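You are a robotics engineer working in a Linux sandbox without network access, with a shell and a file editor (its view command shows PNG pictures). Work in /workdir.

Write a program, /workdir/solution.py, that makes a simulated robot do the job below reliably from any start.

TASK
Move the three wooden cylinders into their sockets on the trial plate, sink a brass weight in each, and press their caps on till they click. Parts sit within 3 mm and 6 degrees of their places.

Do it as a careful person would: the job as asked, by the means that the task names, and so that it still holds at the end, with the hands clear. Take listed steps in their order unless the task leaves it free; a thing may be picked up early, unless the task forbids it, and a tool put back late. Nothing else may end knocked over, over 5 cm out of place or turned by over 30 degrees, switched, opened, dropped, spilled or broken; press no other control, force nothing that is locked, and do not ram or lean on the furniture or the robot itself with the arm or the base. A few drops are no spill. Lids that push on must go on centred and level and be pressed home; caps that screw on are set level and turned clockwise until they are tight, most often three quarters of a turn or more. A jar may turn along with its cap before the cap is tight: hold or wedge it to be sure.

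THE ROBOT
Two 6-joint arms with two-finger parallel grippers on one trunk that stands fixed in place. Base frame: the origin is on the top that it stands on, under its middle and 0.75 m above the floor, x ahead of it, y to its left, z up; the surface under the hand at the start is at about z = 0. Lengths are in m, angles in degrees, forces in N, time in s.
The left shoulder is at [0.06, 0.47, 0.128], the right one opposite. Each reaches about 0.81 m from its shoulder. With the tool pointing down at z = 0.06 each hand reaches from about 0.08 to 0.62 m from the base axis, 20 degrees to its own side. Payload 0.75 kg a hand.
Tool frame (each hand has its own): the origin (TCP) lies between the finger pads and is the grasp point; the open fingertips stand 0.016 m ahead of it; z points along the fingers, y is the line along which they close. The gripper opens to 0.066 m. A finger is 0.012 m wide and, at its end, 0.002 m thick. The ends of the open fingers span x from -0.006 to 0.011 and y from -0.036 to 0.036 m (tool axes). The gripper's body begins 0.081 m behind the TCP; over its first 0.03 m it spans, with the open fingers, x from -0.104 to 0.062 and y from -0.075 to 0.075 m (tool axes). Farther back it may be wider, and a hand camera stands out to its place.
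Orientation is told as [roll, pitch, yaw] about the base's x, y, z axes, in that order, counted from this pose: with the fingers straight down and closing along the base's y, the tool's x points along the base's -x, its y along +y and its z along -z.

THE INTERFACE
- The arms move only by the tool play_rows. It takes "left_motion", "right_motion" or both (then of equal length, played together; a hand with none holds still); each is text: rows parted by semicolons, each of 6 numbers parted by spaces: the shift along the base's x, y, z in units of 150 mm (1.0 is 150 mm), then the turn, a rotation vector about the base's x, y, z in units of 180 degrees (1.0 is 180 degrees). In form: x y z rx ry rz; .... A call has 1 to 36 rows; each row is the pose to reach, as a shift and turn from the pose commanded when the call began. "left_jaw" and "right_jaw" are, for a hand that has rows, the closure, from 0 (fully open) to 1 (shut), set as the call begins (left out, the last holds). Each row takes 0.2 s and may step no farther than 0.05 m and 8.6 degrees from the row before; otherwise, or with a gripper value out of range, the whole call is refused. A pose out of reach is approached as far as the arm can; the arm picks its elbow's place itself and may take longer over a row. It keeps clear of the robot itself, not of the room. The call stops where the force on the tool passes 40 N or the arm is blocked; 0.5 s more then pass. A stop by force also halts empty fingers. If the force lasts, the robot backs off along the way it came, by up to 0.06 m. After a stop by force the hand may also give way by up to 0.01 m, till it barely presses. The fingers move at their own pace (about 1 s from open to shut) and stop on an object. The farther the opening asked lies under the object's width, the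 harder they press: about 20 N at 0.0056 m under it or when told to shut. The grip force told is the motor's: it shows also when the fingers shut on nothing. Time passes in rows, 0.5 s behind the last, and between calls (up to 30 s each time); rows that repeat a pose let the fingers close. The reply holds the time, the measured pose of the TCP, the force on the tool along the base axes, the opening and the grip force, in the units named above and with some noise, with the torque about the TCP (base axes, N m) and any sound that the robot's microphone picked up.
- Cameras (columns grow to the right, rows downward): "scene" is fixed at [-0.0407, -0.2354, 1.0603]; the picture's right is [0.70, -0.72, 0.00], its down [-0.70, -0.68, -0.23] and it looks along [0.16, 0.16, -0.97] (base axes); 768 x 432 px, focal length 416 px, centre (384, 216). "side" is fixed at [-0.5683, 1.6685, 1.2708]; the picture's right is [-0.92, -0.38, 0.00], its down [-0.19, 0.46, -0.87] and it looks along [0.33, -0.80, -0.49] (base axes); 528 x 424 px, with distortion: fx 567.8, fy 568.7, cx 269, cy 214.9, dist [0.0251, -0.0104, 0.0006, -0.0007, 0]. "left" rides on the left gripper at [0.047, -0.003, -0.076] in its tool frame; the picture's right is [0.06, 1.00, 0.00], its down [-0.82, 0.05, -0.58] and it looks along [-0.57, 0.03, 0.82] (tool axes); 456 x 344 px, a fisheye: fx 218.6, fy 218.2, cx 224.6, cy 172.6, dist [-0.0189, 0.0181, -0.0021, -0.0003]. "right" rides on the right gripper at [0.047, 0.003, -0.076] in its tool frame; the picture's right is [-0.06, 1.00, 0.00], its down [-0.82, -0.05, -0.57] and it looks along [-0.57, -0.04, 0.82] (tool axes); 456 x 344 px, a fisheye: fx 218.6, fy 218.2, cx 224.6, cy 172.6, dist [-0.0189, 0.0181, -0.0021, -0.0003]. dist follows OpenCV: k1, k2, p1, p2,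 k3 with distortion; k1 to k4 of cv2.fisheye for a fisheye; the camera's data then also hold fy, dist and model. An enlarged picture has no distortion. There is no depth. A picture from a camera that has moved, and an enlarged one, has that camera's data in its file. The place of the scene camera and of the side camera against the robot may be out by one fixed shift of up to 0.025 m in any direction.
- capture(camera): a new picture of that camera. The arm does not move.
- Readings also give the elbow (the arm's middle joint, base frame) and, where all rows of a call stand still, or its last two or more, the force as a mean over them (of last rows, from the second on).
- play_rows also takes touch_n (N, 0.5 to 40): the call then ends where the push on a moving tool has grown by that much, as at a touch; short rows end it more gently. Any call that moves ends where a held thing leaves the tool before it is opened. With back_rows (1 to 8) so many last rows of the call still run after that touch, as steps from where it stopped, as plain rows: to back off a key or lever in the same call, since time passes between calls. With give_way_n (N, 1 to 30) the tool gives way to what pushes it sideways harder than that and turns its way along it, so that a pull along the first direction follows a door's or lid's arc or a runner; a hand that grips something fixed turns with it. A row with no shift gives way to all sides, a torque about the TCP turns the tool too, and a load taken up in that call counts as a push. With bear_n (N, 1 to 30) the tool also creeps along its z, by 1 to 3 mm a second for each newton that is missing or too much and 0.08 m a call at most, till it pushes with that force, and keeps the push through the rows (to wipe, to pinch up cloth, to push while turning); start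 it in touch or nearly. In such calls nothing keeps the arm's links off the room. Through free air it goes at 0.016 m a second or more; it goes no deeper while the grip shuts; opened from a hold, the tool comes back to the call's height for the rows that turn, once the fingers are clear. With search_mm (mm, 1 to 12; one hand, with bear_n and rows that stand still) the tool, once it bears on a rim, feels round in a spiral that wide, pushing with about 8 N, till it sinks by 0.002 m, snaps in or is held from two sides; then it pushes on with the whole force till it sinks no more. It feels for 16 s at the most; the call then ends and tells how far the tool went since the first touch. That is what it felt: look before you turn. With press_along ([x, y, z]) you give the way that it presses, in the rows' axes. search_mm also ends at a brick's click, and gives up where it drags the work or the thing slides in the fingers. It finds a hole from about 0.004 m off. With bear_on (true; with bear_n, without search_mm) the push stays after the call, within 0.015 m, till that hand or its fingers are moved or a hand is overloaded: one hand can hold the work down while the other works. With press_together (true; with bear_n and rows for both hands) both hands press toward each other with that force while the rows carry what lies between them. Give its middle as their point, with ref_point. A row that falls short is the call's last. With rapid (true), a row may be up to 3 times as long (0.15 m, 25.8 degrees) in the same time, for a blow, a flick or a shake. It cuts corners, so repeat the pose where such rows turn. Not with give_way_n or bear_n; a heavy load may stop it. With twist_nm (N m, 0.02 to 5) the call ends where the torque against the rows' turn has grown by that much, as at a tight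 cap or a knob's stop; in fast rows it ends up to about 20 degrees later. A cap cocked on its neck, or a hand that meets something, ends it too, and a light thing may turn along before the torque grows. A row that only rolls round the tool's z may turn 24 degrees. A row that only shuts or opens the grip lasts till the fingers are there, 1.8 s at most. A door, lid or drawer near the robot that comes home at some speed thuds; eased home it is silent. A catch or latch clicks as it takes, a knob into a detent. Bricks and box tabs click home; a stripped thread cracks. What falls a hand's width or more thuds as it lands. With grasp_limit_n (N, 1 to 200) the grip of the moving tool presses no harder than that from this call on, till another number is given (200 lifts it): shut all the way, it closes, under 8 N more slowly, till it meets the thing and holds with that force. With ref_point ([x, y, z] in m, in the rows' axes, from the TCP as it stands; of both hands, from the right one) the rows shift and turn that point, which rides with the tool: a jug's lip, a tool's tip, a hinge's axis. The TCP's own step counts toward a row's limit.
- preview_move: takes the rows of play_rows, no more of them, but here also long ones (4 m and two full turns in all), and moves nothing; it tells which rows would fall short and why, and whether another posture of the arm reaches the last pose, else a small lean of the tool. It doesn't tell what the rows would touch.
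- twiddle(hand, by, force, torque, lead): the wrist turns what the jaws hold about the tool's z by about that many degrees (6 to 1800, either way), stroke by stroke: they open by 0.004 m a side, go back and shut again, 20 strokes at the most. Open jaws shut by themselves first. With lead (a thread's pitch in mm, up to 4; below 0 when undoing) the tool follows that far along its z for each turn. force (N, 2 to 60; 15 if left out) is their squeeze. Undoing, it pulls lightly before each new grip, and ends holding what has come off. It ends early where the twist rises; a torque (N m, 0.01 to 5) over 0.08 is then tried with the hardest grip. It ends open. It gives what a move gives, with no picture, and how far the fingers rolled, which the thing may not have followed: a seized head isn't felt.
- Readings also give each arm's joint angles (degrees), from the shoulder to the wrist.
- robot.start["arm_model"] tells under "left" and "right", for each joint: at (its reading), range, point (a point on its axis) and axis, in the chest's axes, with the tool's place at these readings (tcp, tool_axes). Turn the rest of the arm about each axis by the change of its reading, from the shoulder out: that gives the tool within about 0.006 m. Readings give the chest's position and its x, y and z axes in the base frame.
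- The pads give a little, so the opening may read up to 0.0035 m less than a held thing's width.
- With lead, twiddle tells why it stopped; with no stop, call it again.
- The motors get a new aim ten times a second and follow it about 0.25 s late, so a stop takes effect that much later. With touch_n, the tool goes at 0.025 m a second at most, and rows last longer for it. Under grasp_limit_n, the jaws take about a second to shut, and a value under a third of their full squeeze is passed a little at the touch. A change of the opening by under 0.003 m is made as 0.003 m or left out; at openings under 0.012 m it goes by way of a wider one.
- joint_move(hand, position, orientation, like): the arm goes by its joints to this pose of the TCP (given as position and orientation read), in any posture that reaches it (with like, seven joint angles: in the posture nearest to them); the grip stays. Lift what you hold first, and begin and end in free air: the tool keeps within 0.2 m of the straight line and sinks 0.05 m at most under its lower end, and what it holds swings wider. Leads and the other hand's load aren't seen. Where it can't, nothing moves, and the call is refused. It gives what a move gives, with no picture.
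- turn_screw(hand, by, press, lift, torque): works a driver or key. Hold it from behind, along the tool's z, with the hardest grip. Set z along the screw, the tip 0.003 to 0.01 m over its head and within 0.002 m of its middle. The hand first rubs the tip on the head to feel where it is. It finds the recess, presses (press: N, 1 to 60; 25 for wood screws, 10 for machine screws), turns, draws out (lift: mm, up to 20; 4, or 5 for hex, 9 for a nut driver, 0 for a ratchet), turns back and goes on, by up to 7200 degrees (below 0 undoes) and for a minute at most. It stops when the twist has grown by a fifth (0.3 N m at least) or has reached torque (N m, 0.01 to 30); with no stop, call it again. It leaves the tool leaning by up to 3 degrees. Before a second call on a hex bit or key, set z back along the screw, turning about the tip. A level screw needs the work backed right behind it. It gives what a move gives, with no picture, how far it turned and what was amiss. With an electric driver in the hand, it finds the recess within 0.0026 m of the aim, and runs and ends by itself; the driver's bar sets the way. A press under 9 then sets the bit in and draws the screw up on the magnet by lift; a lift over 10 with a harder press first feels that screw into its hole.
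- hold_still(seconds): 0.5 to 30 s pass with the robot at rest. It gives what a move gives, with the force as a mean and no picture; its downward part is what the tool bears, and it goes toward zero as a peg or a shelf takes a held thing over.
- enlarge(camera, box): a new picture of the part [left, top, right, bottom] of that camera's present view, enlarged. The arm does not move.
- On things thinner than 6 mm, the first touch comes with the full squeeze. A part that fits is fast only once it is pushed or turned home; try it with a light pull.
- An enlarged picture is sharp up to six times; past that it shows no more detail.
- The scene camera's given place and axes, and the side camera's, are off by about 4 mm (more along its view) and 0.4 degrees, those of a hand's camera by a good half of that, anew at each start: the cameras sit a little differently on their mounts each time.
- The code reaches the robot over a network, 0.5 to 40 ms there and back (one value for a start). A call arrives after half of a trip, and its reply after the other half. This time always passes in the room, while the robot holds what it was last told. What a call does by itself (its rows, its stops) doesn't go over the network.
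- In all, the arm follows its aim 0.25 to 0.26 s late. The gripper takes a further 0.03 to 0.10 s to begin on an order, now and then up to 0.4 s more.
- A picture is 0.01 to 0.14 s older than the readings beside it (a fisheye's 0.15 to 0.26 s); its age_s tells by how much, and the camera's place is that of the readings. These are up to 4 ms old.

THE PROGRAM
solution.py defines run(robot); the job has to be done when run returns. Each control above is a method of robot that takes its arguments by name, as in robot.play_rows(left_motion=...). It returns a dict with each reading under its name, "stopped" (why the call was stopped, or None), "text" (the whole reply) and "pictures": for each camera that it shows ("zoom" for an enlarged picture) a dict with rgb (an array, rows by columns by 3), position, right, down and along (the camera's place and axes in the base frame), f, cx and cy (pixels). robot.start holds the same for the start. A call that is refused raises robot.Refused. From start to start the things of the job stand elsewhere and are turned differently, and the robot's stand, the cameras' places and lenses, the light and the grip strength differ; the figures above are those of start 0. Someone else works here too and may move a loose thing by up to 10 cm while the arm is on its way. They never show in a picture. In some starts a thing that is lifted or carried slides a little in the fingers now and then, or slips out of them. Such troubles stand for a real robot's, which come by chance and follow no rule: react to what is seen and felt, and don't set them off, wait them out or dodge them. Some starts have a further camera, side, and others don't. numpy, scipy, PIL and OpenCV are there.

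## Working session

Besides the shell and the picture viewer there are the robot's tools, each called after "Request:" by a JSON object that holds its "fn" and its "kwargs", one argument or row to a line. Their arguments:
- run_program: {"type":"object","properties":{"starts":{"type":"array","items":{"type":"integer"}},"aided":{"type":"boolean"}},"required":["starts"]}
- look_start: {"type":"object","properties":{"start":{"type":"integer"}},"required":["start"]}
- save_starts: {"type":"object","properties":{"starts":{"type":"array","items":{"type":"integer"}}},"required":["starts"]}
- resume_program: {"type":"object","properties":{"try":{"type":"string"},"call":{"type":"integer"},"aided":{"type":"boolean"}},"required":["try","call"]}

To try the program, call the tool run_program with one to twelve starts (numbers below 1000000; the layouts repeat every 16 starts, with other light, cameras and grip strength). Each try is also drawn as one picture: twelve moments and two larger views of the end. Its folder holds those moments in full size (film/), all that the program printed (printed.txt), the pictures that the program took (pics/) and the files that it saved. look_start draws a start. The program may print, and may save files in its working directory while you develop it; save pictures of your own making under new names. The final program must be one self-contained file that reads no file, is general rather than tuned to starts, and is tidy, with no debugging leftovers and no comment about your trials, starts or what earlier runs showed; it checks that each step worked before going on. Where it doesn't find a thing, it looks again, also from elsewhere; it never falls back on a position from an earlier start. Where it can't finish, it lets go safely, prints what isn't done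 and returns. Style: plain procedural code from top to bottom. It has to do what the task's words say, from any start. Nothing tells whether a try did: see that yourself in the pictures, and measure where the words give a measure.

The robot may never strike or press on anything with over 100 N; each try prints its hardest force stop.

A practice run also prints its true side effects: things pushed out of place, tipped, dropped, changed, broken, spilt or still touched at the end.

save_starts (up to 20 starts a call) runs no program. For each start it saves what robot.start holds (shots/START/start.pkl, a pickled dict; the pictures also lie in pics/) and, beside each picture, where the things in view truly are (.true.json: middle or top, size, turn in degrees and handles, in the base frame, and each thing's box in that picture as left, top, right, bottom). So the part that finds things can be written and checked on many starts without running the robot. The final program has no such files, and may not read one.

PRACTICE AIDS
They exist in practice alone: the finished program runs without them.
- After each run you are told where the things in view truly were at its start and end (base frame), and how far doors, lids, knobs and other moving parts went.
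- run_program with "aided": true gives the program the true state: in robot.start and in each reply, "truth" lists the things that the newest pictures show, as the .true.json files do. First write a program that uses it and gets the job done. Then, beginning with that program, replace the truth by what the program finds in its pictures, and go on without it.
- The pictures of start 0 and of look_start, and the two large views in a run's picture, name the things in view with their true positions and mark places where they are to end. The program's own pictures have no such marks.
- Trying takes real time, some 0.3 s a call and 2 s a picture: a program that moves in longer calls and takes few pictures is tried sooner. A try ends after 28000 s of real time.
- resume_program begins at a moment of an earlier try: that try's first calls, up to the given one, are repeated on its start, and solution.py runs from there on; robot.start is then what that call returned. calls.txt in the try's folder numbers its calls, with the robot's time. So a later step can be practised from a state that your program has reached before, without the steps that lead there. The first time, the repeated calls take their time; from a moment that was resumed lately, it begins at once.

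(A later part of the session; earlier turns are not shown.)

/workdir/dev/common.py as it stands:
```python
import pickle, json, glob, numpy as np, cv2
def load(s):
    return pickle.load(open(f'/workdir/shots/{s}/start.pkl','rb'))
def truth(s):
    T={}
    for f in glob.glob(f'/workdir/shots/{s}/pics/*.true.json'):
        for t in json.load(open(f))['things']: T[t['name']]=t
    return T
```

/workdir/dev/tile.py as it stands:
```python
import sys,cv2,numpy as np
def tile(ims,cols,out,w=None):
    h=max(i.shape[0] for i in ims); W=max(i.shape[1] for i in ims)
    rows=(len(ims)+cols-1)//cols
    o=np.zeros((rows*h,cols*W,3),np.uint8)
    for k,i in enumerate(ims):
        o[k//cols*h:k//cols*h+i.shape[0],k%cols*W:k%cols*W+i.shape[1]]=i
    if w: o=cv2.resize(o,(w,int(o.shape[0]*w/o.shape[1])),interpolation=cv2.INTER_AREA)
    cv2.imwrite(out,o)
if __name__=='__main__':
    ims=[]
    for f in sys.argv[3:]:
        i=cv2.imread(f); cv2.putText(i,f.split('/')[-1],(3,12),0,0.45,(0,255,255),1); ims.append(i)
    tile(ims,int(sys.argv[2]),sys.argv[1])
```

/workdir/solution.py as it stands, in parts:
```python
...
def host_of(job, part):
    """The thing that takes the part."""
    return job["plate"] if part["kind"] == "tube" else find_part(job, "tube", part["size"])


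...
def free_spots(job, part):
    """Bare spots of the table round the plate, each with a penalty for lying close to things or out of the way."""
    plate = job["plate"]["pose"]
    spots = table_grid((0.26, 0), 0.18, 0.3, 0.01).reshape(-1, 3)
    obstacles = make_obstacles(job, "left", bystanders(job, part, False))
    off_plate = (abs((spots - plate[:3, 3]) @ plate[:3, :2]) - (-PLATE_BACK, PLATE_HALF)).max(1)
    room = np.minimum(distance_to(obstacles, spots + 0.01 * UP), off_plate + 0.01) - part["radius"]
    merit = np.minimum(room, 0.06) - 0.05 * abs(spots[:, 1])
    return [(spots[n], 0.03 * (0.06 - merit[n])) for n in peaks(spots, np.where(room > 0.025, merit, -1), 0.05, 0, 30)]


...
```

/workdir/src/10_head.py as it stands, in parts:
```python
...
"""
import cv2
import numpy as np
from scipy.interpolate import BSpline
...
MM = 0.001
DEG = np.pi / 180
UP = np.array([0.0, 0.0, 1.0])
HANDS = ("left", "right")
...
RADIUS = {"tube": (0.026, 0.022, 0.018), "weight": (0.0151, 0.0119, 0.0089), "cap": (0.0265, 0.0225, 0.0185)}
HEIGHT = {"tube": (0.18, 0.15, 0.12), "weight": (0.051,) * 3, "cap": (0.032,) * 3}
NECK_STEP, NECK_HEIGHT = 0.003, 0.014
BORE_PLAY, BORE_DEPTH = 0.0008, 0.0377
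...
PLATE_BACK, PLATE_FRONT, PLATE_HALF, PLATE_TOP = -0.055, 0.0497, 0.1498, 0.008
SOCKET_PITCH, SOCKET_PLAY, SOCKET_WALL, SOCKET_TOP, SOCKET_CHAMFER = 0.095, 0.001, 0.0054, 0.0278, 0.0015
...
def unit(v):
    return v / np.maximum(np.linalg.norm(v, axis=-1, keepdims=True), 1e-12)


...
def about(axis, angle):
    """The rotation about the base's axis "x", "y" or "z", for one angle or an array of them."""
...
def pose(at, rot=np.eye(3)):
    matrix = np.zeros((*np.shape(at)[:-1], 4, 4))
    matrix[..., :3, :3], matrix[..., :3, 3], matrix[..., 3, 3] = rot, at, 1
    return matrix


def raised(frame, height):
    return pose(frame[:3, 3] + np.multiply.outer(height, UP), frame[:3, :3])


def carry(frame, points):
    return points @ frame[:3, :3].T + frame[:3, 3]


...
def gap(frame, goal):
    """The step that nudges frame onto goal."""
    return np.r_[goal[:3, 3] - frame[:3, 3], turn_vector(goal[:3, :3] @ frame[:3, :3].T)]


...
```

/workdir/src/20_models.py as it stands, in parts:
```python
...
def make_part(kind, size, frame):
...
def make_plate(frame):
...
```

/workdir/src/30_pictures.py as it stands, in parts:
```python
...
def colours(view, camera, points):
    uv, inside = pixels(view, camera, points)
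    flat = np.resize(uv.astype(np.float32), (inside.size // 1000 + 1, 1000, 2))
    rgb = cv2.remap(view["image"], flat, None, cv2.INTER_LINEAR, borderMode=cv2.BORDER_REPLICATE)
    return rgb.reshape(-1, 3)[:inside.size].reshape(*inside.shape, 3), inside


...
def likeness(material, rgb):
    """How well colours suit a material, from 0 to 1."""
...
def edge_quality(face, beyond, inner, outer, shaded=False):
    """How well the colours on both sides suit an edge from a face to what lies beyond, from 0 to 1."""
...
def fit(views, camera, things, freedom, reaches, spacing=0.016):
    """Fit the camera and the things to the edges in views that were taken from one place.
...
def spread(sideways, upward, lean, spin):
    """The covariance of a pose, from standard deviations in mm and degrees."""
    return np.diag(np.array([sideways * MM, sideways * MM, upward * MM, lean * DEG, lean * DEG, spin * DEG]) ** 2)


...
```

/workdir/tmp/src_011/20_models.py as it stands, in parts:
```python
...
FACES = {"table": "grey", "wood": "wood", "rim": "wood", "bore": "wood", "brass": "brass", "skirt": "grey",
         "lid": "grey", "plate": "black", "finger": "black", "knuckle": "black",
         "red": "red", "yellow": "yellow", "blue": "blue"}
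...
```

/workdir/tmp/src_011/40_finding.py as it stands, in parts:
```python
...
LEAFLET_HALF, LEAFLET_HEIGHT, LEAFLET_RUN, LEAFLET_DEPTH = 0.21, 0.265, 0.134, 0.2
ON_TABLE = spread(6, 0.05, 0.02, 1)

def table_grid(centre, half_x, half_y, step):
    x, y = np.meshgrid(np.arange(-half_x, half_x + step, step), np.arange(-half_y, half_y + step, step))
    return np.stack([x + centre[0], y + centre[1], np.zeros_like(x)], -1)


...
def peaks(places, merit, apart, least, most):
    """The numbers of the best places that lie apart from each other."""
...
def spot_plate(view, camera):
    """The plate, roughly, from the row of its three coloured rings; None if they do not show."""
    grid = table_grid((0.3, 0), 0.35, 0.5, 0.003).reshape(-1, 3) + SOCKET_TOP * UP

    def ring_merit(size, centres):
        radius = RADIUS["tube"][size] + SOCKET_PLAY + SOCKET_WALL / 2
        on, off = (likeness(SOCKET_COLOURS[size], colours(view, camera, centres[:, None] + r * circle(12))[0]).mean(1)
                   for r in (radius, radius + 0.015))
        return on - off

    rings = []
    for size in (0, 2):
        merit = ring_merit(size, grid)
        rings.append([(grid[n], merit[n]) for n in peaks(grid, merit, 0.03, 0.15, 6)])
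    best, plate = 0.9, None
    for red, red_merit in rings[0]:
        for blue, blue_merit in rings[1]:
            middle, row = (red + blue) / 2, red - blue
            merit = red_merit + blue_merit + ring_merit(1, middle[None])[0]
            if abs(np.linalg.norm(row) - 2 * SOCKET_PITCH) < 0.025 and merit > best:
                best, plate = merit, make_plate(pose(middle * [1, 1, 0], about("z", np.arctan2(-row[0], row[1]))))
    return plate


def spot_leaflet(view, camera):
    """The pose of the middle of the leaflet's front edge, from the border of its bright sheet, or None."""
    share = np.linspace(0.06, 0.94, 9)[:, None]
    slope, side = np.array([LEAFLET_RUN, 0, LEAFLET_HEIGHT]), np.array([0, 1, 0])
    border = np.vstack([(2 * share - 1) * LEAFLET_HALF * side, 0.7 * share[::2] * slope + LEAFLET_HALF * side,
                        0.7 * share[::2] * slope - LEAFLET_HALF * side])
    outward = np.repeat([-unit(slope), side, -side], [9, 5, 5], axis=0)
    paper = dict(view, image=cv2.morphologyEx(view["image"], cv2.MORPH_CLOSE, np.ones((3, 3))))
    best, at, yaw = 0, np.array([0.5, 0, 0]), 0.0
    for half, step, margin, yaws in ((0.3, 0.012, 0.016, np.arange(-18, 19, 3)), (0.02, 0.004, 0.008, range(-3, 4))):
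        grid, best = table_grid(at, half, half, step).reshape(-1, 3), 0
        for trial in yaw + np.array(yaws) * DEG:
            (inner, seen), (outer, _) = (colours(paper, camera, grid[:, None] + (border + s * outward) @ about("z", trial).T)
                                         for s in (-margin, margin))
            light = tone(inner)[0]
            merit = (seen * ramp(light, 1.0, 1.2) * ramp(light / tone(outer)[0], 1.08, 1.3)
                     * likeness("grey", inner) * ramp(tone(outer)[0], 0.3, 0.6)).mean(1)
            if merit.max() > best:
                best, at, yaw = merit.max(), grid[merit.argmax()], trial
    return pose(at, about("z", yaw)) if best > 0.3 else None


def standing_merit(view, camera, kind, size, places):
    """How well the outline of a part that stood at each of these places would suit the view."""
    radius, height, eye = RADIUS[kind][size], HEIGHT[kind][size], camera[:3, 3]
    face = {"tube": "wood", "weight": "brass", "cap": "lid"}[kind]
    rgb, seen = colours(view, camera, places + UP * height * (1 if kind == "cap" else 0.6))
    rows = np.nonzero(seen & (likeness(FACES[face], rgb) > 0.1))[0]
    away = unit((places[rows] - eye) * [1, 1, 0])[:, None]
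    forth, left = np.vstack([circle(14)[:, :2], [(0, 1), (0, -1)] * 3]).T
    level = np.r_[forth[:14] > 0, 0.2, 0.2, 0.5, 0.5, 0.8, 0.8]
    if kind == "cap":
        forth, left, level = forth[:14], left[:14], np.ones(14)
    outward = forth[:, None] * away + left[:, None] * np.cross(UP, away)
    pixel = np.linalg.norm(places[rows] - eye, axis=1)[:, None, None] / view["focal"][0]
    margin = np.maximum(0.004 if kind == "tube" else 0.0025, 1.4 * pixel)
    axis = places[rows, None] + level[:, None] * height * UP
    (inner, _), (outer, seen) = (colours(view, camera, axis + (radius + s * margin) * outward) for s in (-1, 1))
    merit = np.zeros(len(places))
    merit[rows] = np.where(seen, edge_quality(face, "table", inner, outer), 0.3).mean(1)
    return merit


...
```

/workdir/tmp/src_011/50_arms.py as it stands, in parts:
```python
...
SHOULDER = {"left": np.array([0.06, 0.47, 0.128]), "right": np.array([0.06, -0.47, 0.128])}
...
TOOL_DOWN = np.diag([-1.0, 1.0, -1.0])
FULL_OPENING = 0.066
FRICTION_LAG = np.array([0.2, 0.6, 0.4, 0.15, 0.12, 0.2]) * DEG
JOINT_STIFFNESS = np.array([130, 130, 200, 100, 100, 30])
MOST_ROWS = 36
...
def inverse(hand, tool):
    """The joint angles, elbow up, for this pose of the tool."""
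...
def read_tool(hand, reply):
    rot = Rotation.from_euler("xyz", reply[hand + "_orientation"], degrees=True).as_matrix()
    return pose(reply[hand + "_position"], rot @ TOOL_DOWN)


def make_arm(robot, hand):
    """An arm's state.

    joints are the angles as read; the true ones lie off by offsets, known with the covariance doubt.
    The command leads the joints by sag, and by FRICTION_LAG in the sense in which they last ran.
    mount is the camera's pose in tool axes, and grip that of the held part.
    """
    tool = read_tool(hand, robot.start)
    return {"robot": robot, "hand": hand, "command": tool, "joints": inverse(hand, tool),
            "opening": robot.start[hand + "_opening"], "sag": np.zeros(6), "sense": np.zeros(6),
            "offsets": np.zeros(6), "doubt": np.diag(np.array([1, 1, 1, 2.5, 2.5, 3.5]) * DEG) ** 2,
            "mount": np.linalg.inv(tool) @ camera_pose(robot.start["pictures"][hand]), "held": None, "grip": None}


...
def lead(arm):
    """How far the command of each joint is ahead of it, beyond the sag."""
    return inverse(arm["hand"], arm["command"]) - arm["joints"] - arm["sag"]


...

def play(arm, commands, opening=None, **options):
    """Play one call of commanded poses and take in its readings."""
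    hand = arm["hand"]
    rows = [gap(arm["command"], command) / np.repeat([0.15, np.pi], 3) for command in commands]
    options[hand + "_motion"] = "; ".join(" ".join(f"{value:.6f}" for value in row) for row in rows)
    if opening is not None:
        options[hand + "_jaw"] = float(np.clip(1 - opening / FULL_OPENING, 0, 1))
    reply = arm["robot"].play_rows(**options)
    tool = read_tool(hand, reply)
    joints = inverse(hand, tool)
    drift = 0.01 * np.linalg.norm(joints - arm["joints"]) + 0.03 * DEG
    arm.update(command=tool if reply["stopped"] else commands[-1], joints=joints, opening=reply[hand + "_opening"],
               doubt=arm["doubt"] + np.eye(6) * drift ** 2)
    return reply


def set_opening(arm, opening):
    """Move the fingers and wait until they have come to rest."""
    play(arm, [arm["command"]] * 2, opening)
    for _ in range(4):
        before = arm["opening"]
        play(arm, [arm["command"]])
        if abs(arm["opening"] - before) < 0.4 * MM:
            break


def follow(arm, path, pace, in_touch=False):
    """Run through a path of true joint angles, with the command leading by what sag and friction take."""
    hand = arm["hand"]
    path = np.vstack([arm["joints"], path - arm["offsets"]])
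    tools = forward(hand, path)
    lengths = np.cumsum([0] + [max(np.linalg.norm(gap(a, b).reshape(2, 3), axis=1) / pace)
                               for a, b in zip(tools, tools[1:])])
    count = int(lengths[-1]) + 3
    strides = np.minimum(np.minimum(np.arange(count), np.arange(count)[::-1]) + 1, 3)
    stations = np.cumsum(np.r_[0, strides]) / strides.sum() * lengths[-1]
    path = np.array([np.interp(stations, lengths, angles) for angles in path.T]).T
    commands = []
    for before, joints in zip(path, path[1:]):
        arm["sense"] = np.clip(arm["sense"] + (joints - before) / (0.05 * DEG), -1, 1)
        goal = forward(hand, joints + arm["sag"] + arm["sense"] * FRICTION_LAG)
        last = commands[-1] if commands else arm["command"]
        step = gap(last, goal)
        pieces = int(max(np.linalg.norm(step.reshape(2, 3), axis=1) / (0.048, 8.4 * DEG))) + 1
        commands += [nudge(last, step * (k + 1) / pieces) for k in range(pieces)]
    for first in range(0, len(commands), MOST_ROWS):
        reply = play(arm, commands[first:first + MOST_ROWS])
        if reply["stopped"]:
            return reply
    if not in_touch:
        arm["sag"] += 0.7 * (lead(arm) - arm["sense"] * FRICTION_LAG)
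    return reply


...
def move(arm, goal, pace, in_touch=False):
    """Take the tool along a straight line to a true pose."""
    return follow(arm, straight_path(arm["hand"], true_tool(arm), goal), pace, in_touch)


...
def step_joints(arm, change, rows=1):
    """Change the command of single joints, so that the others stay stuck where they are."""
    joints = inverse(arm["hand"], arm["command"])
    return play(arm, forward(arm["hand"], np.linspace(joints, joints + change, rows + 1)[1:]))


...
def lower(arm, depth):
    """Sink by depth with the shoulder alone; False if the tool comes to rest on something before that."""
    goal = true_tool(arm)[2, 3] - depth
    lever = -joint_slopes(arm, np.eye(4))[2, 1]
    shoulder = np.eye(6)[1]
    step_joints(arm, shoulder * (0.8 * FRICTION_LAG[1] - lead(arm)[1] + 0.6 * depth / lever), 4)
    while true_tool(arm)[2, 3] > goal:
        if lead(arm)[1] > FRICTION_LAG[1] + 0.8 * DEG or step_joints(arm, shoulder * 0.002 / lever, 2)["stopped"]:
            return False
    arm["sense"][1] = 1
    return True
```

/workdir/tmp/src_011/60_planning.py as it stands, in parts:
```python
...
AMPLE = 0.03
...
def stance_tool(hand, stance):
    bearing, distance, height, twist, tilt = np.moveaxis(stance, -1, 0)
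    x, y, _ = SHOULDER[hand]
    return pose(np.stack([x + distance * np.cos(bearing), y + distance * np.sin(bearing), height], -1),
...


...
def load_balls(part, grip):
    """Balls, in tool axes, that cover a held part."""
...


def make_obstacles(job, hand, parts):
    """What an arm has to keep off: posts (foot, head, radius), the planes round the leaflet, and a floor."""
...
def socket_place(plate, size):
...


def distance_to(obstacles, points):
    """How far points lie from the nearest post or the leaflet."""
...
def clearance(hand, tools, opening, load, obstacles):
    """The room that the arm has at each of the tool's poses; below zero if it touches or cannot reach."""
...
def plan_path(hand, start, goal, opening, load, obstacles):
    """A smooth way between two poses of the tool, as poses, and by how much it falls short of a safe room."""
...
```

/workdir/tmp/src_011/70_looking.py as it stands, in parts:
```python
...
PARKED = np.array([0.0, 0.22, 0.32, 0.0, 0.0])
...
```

View /workdir/tmp/o.png

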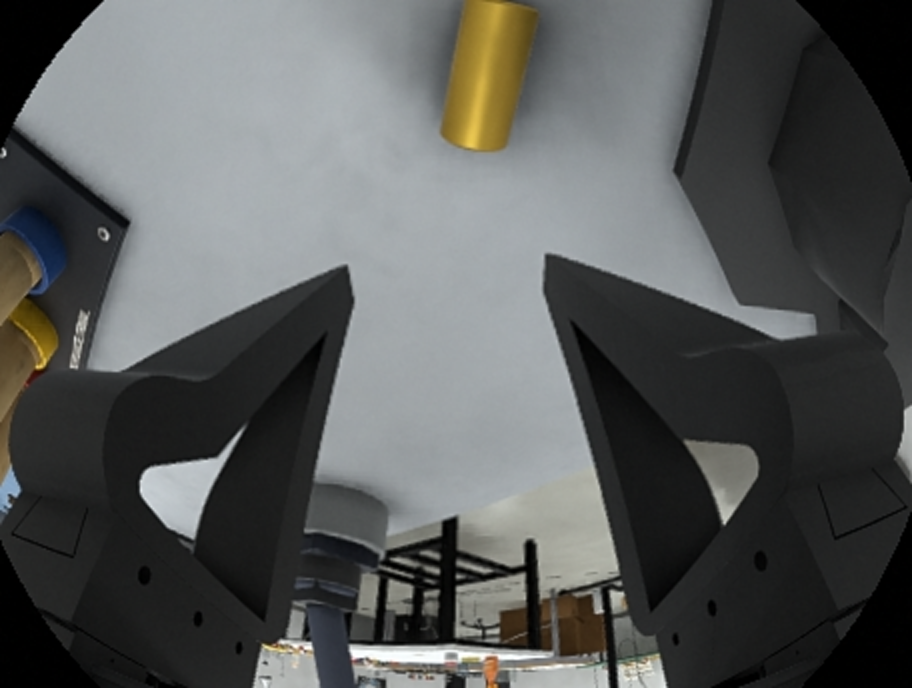

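```bash
cd /workdir && python - <<'E'
p='src/40_finding.py';s=open(p).read()
s=s.replace('ON_TABLE = spread(6, 0.05, 0.02, 1)','ON_TABLE = spread(6, 0.05, 0.02, 5)')
a=s.index('def standing_merit')
s=s[:a]+'''def is_lying(frame):
    return abs(frame[2, 2]) < 0.5


def middle_of(part):
    return carry(part["pose"], part["height"] / 2 * UP)


def end_for_end(part):
    return dict(part, pose=part["pose"] @ pose(part["height"] * UP, about("x", np.pi)))


def rest_poses(kind, size, lying):
    """The poses in which a part may rest with its middle over the origin."""
    if not lying:
        return np.eye(4)[None]
    rot = about("z", np.arange(24) * np.pi / 24) @ about("y", np.pi / 2)
    return pose(RADIUS[kind][size] * UP - rot[..., 2] * HEIGHT[kind][size] / 2, rot)


def off_plate(plate, places):
    """How far places lie outside the plate."""
    local = (places - plate["pose"][:3, 3]) @ plate["pose"][:3, :2] - ((PLATE_FRONT + PLATE_BACK) / 2, 0)
    return (abs(local) - ((PLATE_FRONT - PLATE_BACK) / 2, PLATE_HALF)).max(-1)


def ground(plate, centre, half_x, half_y, step):
    """A grid of places on the table or the plate."""
    places = table_grid(centre, half_x, half_y, step)
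    return places + np.outer(off_plate(plate, places) < 0, PLATE_TOP * UP)


def outline_merits(view, camera, kind, size, places, lying):
    """How well the outline of a part would suit the view, for each of its rest poses at each of these places."""
    radius, height, eye = RADIUS[kind][size], HEIGHT[kind][size], camera[:3, 3]
    face = {"tube": "wood", "weight": "brass", "cap": "skirt" if lying else "lid"}[kind]
    rgb, seen = colours(view, camera, places + UP * (radius if lying else height if kind == "cap" else 0.6 * height))
    rows = np.nonzero(seen & (likeness(FACES[face], rgb) > 0.1))[0]
    pixel = np.linalg.norm(places[rows] - eye, axis=1)[:, None, None] / view["focal"][0]
    margin = np.maximum(0.004 if kind == "tube" else 0.0025, 1.4 * pixel)
    frames = rest_poses(kind, size, lying)
    merits = np.zeros((len(frames), len(places)))
    for frame, merit in zip(frames, merits):
        axis, feet = frame[:3, 2], places[rows, None] + frame[:3, 3]
        left = unit(np.cross(axis, feet - eye))
        away, eye_level = np.cross(left, axis), (eye - feet) @ axis / height
        arc = (np.arange(7) - 3) * np.pi / 7
        angle, level = np.r_[arc, arc, (np.pi / 2, -np.pi / 2) * 3], np.repeat([0, 1, 0.2, 0.5, 0.8], [7, 7, 2, 2, 2])
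        far_half = np.where(level == 0, eye_level < 0, eye_level > 1)
        outward = (np.cos(angle) * np.where(far_half, 1, -1))[..., None] * away + np.sin(angle)[:, None] * left
        if face == "lid":
            outward, level = outward[:, :14], np.ones(14)
        points = feet + level[:, None] * height * axis + radius * outward
        if lying:
            outward = unit(outward + 2 * (np.cos(angle) * (2 * level - 1))[:, None] * axis)
        (inner, _), (outer, seen) = (colours(view, camera, points + s * margin * outward) for s in (-1, 1))
        merit[rows] = np.where(seen, edge_quality(face, "table", inner, outer), 0.3).mean(1)
    return merits


def fit_loose(view, camera, others, kind, size, places, lying):
    """Fits of a part that stands or lies at the most likely of these places."""
    merits, fits = outline_merits(view, camera, kind, size, places, lying), []
    for n in peaks(places, merits.max(0), 0.015, 0.35, 3):
        part = make_part(kind, size, pose(places[n]) @ rest_poses(kind, size, lying)[merits[:, n].argmax()])
        distance = np.linalg.norm(middle_of(part) - camera[:3, 3])
        for trial in (part, end_for_end(part)) if lying else (part,):
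            fit([view], camera, [trial, *others], {0: ON_TABLE}, np.array([6, 3, 1.5]) * MM / distance, 0.003 / distance)
            fits += [trial] * (trial["shown"] >= 12)
    return fits


'''
s=s.replace('''    return np.stack([x + centre[0], y + centre[1], np.zeros_like(x)], -1)
''','''    return np.stack([x + centre[0], y + centre[1], np.zeros_like(x)], -1).reshape(-1, 3)
''').replace('0.003).reshape(-1, 3) + SOCKET_TOP','0.003) + SOCKET_TOP').replace('table_grid(at, half, half, step).reshape(-1, 3)','table_grid(at, half, half, step)')
a=s.index('    rings = []');b=s.index('def spot_leaflet')
s=s[:a]+'''    rings = [(size, grid[n]) for size in range(3) for n in peaks(grid, ring_merit(size, grid), 0.03, 0.15, 6)]
    best, plate = 0.9, None
    for (size, centre), (other_size, other) in combinations(rings, 2):
        pitch = (centre - other) / max(other_size - size, 0.01)
        if abs(np.linalg.norm(pitch) - SOCKET_PITCH) < 0.0125:
            centres = centre + np.outer(size - np.arange(3), pitch)
            merit = sum(ring_merit(k, centres[k:k + 1])[0] for k in range(3))
            if merit > best:
                best, plate = merit, make_plate(pose(centres[1] * [1, 1, 0], about("z", np.arctan2(-pitch[0], pitch[1]))))
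    return plate


'''+s[b:]
open(p,'w').write(s)

p='src/10_head.py';s=open(p).read()
s=s.replace('import cv2\n','from itertools import combinations, product\n\nimport cv2\n')
open(p,'w').write(s)

p='src/50_arms.py';s=open(p).read()
s=s.replace('np.array([130, 130, 200, 100, 100, 30])','np.array([200, 200, 300, 150, 150, 50])')
s=s.replace('"held": None, "grip": None}','\n            "held": None, "grip": None, "clicked": False}').replace('[hand]), \n','[hand]),\n')
a=s.index('def play(');b=s.index('def set_opening')
s=s[:a]+'''def play(arm, commands, opening=None):
    """Play one call of commanded poses and take in its readings; a stop raises RuntimeError."""
    hand = arm["hand"]
    rows = [gap(arm["command"], command) / np.repeat([0.15, np.pi], 3) for command in commands]
    order = {hand + "_motion": "; ".join(" ".join(f"{value:.6f}" for value in row) for row in rows)}
    if opening is not None:
        order[hand + "_jaw"] = float(np.clip(1 - opening / FULL_OPENING, 0, 1))
    reply = arm["robot"].play_rows(**order)
    tool = read_tool(hand, reply)
    joints = inverse(hand, tool)
    drift = 0.01 * np.linalg.norm(joints - arm["joints"]) + 0.03 * DEG
    arm.update(command=commands[-1], joints=joints, doubt=arm["doubt"] + np.eye(6) * drift ** 2,
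               opening=reply[hand + "_opening"], push=reply[hand + "_contact_force"][2],
               clicked=arm["clicked"] or "snap" in reply["text"] or "click" in reply["text"])
    if reply["stopped"]:
        arm["command"] = tool
        raise RuntimeError(reply["stopped"])


'''+s[b:]
s=s.replace('''        reply = play(arm, commands[first:first + MOST_ROWS])
        if reply["stopped"]:
            return reply
''','''        play(arm, commands[first:first + MOST_ROWS])
''').replace('''FRICTION_LAG)
    return reply
''','''FRICTION_LAG)
''').replace('    return follow(arm, straight','    follow(arm, straight').replace('    return play(arm, forward','    play(arm, forward')
s=s.replace('''        if lead(arm)[1] > FRICTION_LAG[1] + 0.8 * DEG or step_joints(arm, shoulder * 0.002 / lever, 2)["stopped"]:
            return False
''','''        if lead(arm)[1] > FRICTION_LAG[1] + 0.8 * DEG:
            return False
        step_joints(arm, shoulder * 0.002 / lever, 2)
''')
open(p,'w').write(s)
E
cat > src/65_choosing.py <<'E'
# ---------------------------------------------------------------- choosing how to carry a part

PAD = np.array([0.003, 0.0, 0.011])
GRASP_DEPTH = {"tube": 0.032, "weight": 0.017, "cap": 0.018}
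MOUTH = {"tube": SOCKET_TOP - PLATE_TOP, "weight": BORE_DEPTH, "cap": NECK_HEIGHT}
GATE = dict(MOUTH, cap=NECK_HEIGHT + HEIGHT["weight"][0] - BORE_DEPTH)
HEADROOM = 0.036
STEEPEST_TILT = {"tube": (20, 25, 30), "weight": (30, 30, 30), "cap": (30, 30, 30)}
RELAY_COST = 0.012
TWISTS = np.arange(-150, 151, 10) * DEG


def tilts_for(part):
    """The angles between the fingers and its axis at which a part may be held."""
    if is_lying(part["pose"]):
        return np.outer((1, -1), np.arange(50 if part["kind"] == "tube" else 35, 66, 5)).ravel() * DEG
    return np.arange(0, STEEPEST_TILT[part["kind"]][part["size"]] + 1, 5) * DEG


def grip_of(part, tilt):
    """A part's pose in the axes of a tool that takes it with this tilt: near its top, or by its middle if it lies."""
    rot = (about("y", -tilt) @ TOOL_DOWN).T
    level = part["height"] / 2 if is_lying(part["pose"]) else part["height"] - GRASP_DEPTH[part["kind"]]
    return pose(PAD - rot[:, 2] * level, rot)


def wide_opening(part):
    return min(2 * part["radius"] + 0.022, FULL_OPENING)


def holding_tool(frame, grip, spin):
    """The pose of a tool that holds a part at the pose frame, for one spin about its axis or an array of them."""
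    return frame @ pose(np.zeros((*np.shape(spin), 3)), about("z", spin)) @ np.linalg.inv(grip)


def lift_of(part, frame, grip, seated):
    """How far over a hold the hand comes and goes."""
    depth = part["radius"] if is_lying(frame) else part["height"] - (PAD - grip[:3, 3]) @ grip[:3, 2]
    return HEADROOM + max(depth, GATE[part["kind"]] * seated)


def best_hold(hand, part, frame, grip, obstacles, seated):
    """The merit and the spin of the roomiest way to take or leave a part at the pose frame."""
    twists, ahead = (np.array([0, np.pi]), UP) if is_lying(frame) else (TWISTS, frame[:3, 3] - SHOULDER[hand])
    (x, y), across = ahead @ frame[:3, :2], grip[1, :2]
    spins = np.arctan2(y, x) + twists - np.arctan2(-across[0], across[1])
    column = np.repeat(holding_tool(frame, grip, spins)[None], 3, 0)
    column[..., 2, 3] += np.array([[0], [0.5], [1]]) * lift_of(part, frame, grip, seated)
    room = clearance(hand, column.reshape(-1, 4, 4), wide_opening(part), (), obstacles).reshape(3, -1).min(0)
    merit = np.minimum(room, AMPLE) - 0.001 * abs(twists)
    return merit.max(), spins[merit.argmax()]


def find_part(job, kind, size):
    return next((part for part in job["parts"] if (part["kind"], part["size"]) == (kind, size)), None)


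def host_of(job, part):
    """The thing that takes the part."""
    return job["plate"] if part["kind"] == "tube" else find_part(job, "tube", part["size"])


def seat_place(part, host):
    """Where the part's foot is when it is home in or on its host."""
    if part["kind"] == "tube":
        return socket_place(host, part["size"])
    return carry(host["pose"], (host["height"] - MOUTH[part["kind"]]) * UP)


def obstacles_round(job, hand, part, seated):
    """What the hand has to keep off while it holds this part on the table or at its seat."""
    return make_obstacles(job, hand, [other for other in job["parts"] if other["size"] != part["size"]
                                      or other["kind"] != part["kind"] and not (seated and other.get("placed"))])


def choose_way(job, part):
    """The merit, hand and grip to carry a part with, and a spot to leave it at if it cannot go to its seat at once."""
    tilts = tilts_for(part)
    grips = [grip_of(part, tilt) for tilt in tilts]
    upright = dict(part, pose=np.eye(4))
    onward_grips = [grip_of(upright, tilt) for tilt in tilts_for(upright)]
    obstacles = {key: obstacles_round(job, key[0], part, key[1]) for key in product(HANDS, (False, True))}

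    def merits(frame, choice, seated=False):
        return np.array([[best_hold(hand, part, frame, grip, obstacles[hand, seated], seated)[0]
                          - 0.012 * abs(abs(grip[0, 2]) - 0.17) for grip in choice] for hand in HANDS])

    taking = merits(part["pose"], grips)
    seating = merits(pose(seat_place(part, host_of(job, part))), onward_grips, True)
    ways = [] if is_lying(part["pose"]) else [(np.minimum(taking, seating), None)]
    if not ways or ways[0][0].max() < AMPLE - RELAY_COST:
        for spot, penalty in free_spots(job, part):
            there = merits(pose(spot), onward_grips)
            first = np.minimum(taking, merits(pose(spot), grips) if is_lying(part["pose"]) else there)
            second = np.minimum(there, seating).max()
            ways.append((0.8 * np.minimum(first, second) + 0.1 * (first + second) - RELAY_COST - penalty, spot))
    merit, spot = max(ways, key=lambda way: way[0].max(), default=(taking - 1, None))
    side, number = np.unravel_index(merit.argmax(), merit.shape)
    return {"part": part, "merit": merit.max(), "hand": HANDS[side], "grip": grips[number], "spot": spot}


def free_spots(job, part):
    """Bare spots of the table round the plate, each with a penalty for lying close to things or out of the way."""
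    spots = table_grid((0.26, 0), 0.18, 0.3, 0.01)
    posts = distance_to(obstacles_round(job, "left", part, False), spots + 0.01 * UP)
    room = np.minimum(posts, off_plate(job["plate"], spots) + 0.01) - part["radius"]
    merit = np.minimum(room, 0.06) - 0.05 * abs(spots[:, 1])
    return [(spots[n], 0.03 * (0.06 - merit[n])) for n in peaks(spots, np.where(room > 0.025, merit, -1), 0.05, 0, 30)]


E
cat > dev/t5.py <<'E'
from lib import *
J=pickle.load(open('/workdir/tmp/layouts.pkl','rb'))
for s in map(int,sys.argv[1:]):
    job=J[s];cur={h:stance_tool(h,PARKED) for h in HANDS};o=f'{s}: ';t0=time.time()
    def go(h,goal,op,load=(),held=None):
        global o
        tools,room=plan_path(h,cur[h],goal,op,load,make_obstacles(job,h,[p for p in job['parts'] if p is not held]));cur[h]=goal
        if room<0.012: o+=f'!{room*1e3:.0f}'
    for kind in RADIUS:
        for k in range(9):
            todo=[p for p in job['parts'] if p['kind']==kind and not p.get('placed')]
            if not todo: break
            w=max((choose_way(job,p) for p in todo),key=lambda w:w['merit']-0.002*w['part']['size'])
            p,h,g,spot=w['part'],w['hand'],w['grip'],w['spot'];o+=f" {kind[0]}{p['size']}{h[0]}{-np.arcsin(g[0,2])/DEG:.0f}:{w['merit']*1e3:.0f}"+('' if spot is None else '>%d,%d'%tuple(spot[:2]*100))
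            oh=HANDS[h=='left']
            if not np.allclose(cur[oh],stance_tool(oh,PARKED)): go(oh,stance_tool(oh,PARKED),.05)
            tw=best_hold(h,p,p['pose'],g,obstacles_round(job,h,p,False),False)[1]
            go(h,raised(holding_tool(p['pose'],g,tw),lift_of(p,p['pose'],g,False)),wide_opening(p))
            se=spot is None;pl=pose(seat_place(p,host_of(job,p)) if se else spot)
            tw=best_hold(h,p,pl,g,obstacles_round(job,h,p,se),se)[1]
            go(h,raised(holding_tool(pl,g,tw),lift_of(p,pl,g,se)),2*p['radius'],load_balls(p,g),p)
            p['pose']=pl;p['placed']=se
    print(o,f'| {time.time()-t0:.0f}s',flush=True)
E
cd dev; export OMP_NUM_THREADS=1 OPENBLAS_NUM_THREADS=1; (python t5.py 0 1 2 3 4 5 6 7 > ../tmp/a.txt &  python t5.py 8 9 10 11 12 13 14 15 > ../tmp/b.txt; wait); cat ../tmp/a.txt ../tmp/b.txt
```

```text
0:  t1l10:30 t2l20:13>33,0 t2r30:25 t0r20:1>33,0 t0l20:28 w1r10:29 w2r10:30 w0l5:26 c2r10:30 c0r30:26 c1l10:17 | 7s
1:  t1l10:30 t0r10:17>11,-1 t0l10:30 t2l10:16>11,-1 t2r10:29 w1r10:29 w2r10:30 w0l25:7!11 c1l10:30 c0r30:25 c2r10:29 | 7s
2:  t1l10:30 t2l20:14>9,-9 t2r-0:25 t0r20:-3>15,9!10 t0l10:30!10 w0l10:30 w2r10:30 w1r30:12 c0l10:29 c1l5:29 c2r10:30 | 7s
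3:  t1r10:30 t0r10:18>14,0 t0l10:30 t2l10:18>14,0 t2r10:30 w0l10:30 w1r15:28 w2r20:27 c2r10:29 c1l20:22 c0r10:16>18,-2 c0l10:30 | 8s
4:  t1l10:30 t0r10:17>13,-4 t0l15:29 t2l10:17>13,-2 t2r10:30 w0l10:30 w1r10:29 w2r10:30 c1r10:29 c2r10:30 c0l25:-2!3!5 | 7s
5:  t1r10:30 t0r20:22 t2l10:17>14,0 t2r10:30 w0l20:28 w1r10:29 w2r10:30 c0r25:27 c2r20:20 c1r30:11 | 6s
6:  t0l10:30 t2r25:27 t1l10:18>14,0 t1r10:30 w1r15:28 w2r10:30 w0l30:25 c2r10:30 c1l20:22 c0r10:18>18,-2 c0l10:30 | 7s
7:  t1l20:28 t0r10:17>21,0 t0l10:30 t2l10:17>18,-4 t2r10:30 w0l10:29 w1r15:29 w2r10:29 c2r10:30 c0r10:18>18,-2 c0l10:30 c1r25:18 | 9s
8:  t1l10:30 t0r20:16>13,4 t0l10:30 t2l10:18>14,0 t2r10:30 w0l10:30 w2r10:30 w1r20:28 c2r25:25 c0r10:18>10,-9 c0l10:30 c1l20:16 | 8s
9:  t0r20:22 t1l10:18>14,0 t1r10:30 t2l10:18>14,0 t2r10:30 w1r10:30 w0l20:28 w2r20:24 c2r10:30 c1l10:18>18,-2 c1r10:30 c0r25:12 | 9s
10:  t1l10:30 t0r10:18>13,4 t0l10:30 t2l10:17>14,0 t2r10:30 w0l10:30 w2r10:30 w1r20:26 c1l10:30 c2r10:30 c0r20:-2>13,5 c0l10:30 | 8s
11:  t0r20:28 t1l10:16>9,10 t1r20:28 t2l10:17>10,9 t2r15:29 w0l10:29 w2r10:30 w1r30:26 c0r20:28 c2r10:30 c1r25:26 | 6s
12:  t1l20:28 t2r15:27 t0r10:18>14,0 t0l10:30 w0l5:29 w2r10:30 w1r20:27 c0l30:26 c2r5:28 c1l10:17>18,-2 c1r15:29 | 7s
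13:  t1l20:28 t0r10:18>14,1 t0l10:30 t2l10:18>14,0 t2r10:30 w0l10:30 w2r10:30 w1r25:4 c2r10:30 c1r20:28 c0r10:17>18,-2 c0l10:30 | 9s
14:  t1l10:30 t2l10:18>10,7 t2r10:30 t0r20:13>10,7 t0l10:30 w0l10:30 w1r10:30 w2r10:30 c2r10:30 c1l10:26 c0r-0:4>8,-11 c0l15:28 | 7s
15:  t1r10:30 t0r20:27 t2l20:15>22,-5 t2r10:29 w0l10:29 w1r10:29 w2r10:29 c1l10:30 c0r25:26 c2r10:29 | 5s
```

```bash
cd /workdir && python - <<'E'
p='src/65_choosing.py';s=open(p).read()
s=s.replace('''    return np.arange(0, STEEPEST_TILT[part["kind"]][part["size"]] + 1, 5) * DEG
''','''    return np.r_[0:46:5, -10, -20] * DEG
''')
s=s.replace('''    onward_grips = [grip_of(upright, tilt) for tilt in tilts_for(upright)]
''','''    onward_grips = [grip_of(upright, tilt * DEG) for tilt in range(0, STEEPEST_TILT[part["kind"]][part["size"]] + 1, 5)]
''').replace('''    tilts = tilts_for(part)
    grips = [grip_of(part, tilt) for tilt in tilts]
''','''    grips = [grip_of(part, tilt) for tilt in tilts_for(part)]
''').replace('[(np.minimum(taking, seating), None)]','[(np.minimum(taking[:, :len(onward_grips)], seating), None)]')
s=s.replace('''            there = merits(pose(spot), onward_grips)
            first = np.minimum(taking, merits(pose(spot), grips) if is_lying(part["pose"]) else there)
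            second = np.minimum(there, seating).max()
''','''            first = np.minimum(taking, merits(pose(spot), grips))
            second = np.minimum(merits(pose(spot), onward_grips), seating).max()
''')
open(p,'w').write(s)
E
cd dev; export OMP_NUM_THREADS=1 OPENBLAS_NUM_THREADS=1; (python t5.py 0 1 2 4 5 > ../tmp/a.txt &  python t5.py  9 10 13 14  > ../tmp/b.txt; wait); cat ../tmp/a.txt ../tmp/b.txt; python - <<'E'
from lib import *
J=pickle.load(open('/workdir/tmp/layouts.pkl','rb'))
for s,k,z in ((0,'tube',0),(2,'tube',0),(4,'cap',0),(10,'cap',0),(13,'weight',1),(14,'cap',0),(1,'weight',0)):
    print(s,k,find_part(J[s],k,z)['pose'][:2,3]*1e3,J[s]['plate']['pose'][:2,3]*1e3,J[s]['leaflet'][:2,3]*1e3)
E
```

```text
0:  t1l10:30 t0r-20:13>33,0 t0l20:28 t2l-10:14>8,15 t2r30:26 w1r10:29 w2r10:30 w0l5:26 c2r10:30 c0r30:26 c1l10:17 | 12s
1:  t1l10:30 t0r10:17>11,-1 t0l10:30 t2l10:16>11,-1 t2r10:29 w1r10:29 w2r10:30 w0l-20:10>33,0 w0l10:29 c1l10:30 c0r30:25 c2r10:29 | 11s
2:  t1l10:30 t0r25:14>9,11 t0l10:30 t2l20:16>9,-9 t2r10:30 w0l10:30 w2r10:30 w1r30:12 c0l10:29 c1l5:29 c2r10:30 | 11s
4:  t1l10:30 t0r10:17>13,-4 t0l15:29 t2l10:17>13,-2 t2r10:30 w0l10:30 w1r10:29 w2r10:30 c1r10:29 c2r10:30 c0l45:6>10,10 c0l10:30 | 12s
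5:  t1r10:30 t0r20:22 t2l10:17>14,0 t2r10:30 w0l20:28 w1r10:29 w2r10:30 c0r25:27 c2r20:20 c1r30:11 | 9s
9:  t0r20:22 t1l10:18>14,0 t1r10:30 t2l10:18>14,0 t2r10:30 w1r10:30 w0l20:28 w2r20:24 c2r10:30 c1l10:18>18,-2 c1r10:30 c0r25:12 | 16s
10:  t1l10:30 t0r10:18>13,4 t0l10:30 t2l10:17>14,0 t2r10:30 w0l10:30 w2r10:30 w1r20:26 c1l10:30 c2r10:30 c0r-20:16>13,-13 c0l20:28 | 12s
13:  t1l20:28 t0r10:18>14,1 t0l10:30 t2l10:18>14,0 t2r10:30 w0l10:30 w2r10:30 w1r-20:15>18,2 w1r15:29 c2r10:30 c1r20:28 c0r10:17>18,-2 c0l10:30 | 15s
14:  t1l10:30 t0r-20:15>10,-6 t0l20:28 t2l10:16>33,0 t2r10:29 w0l10:30 w1r10:30 w2r10:30 c2r10:30 c1l10:26 c0r-10:16>8,-11 c0l15:28 | 12s
0 tube [ 129. -349.] [215. -20.] [406.51  35.68]
2 tube [ 189. -136.] [265.  30.] [390.03  -3.91]
4 cap [196.  56.] [265. -20.] [ 487.63 -101.05]
10 cap [ 146. -341.] [265.  30.] [457.56 -24.37]
13 weight [ 201. -479.] [315. -20.] [509.51 -42.32]
14 cap [ 194. -409.] [215. -20.] [396.56  48.63]
1 weight [292.  81.] [215. -20.] [409.56  -6.37]
```

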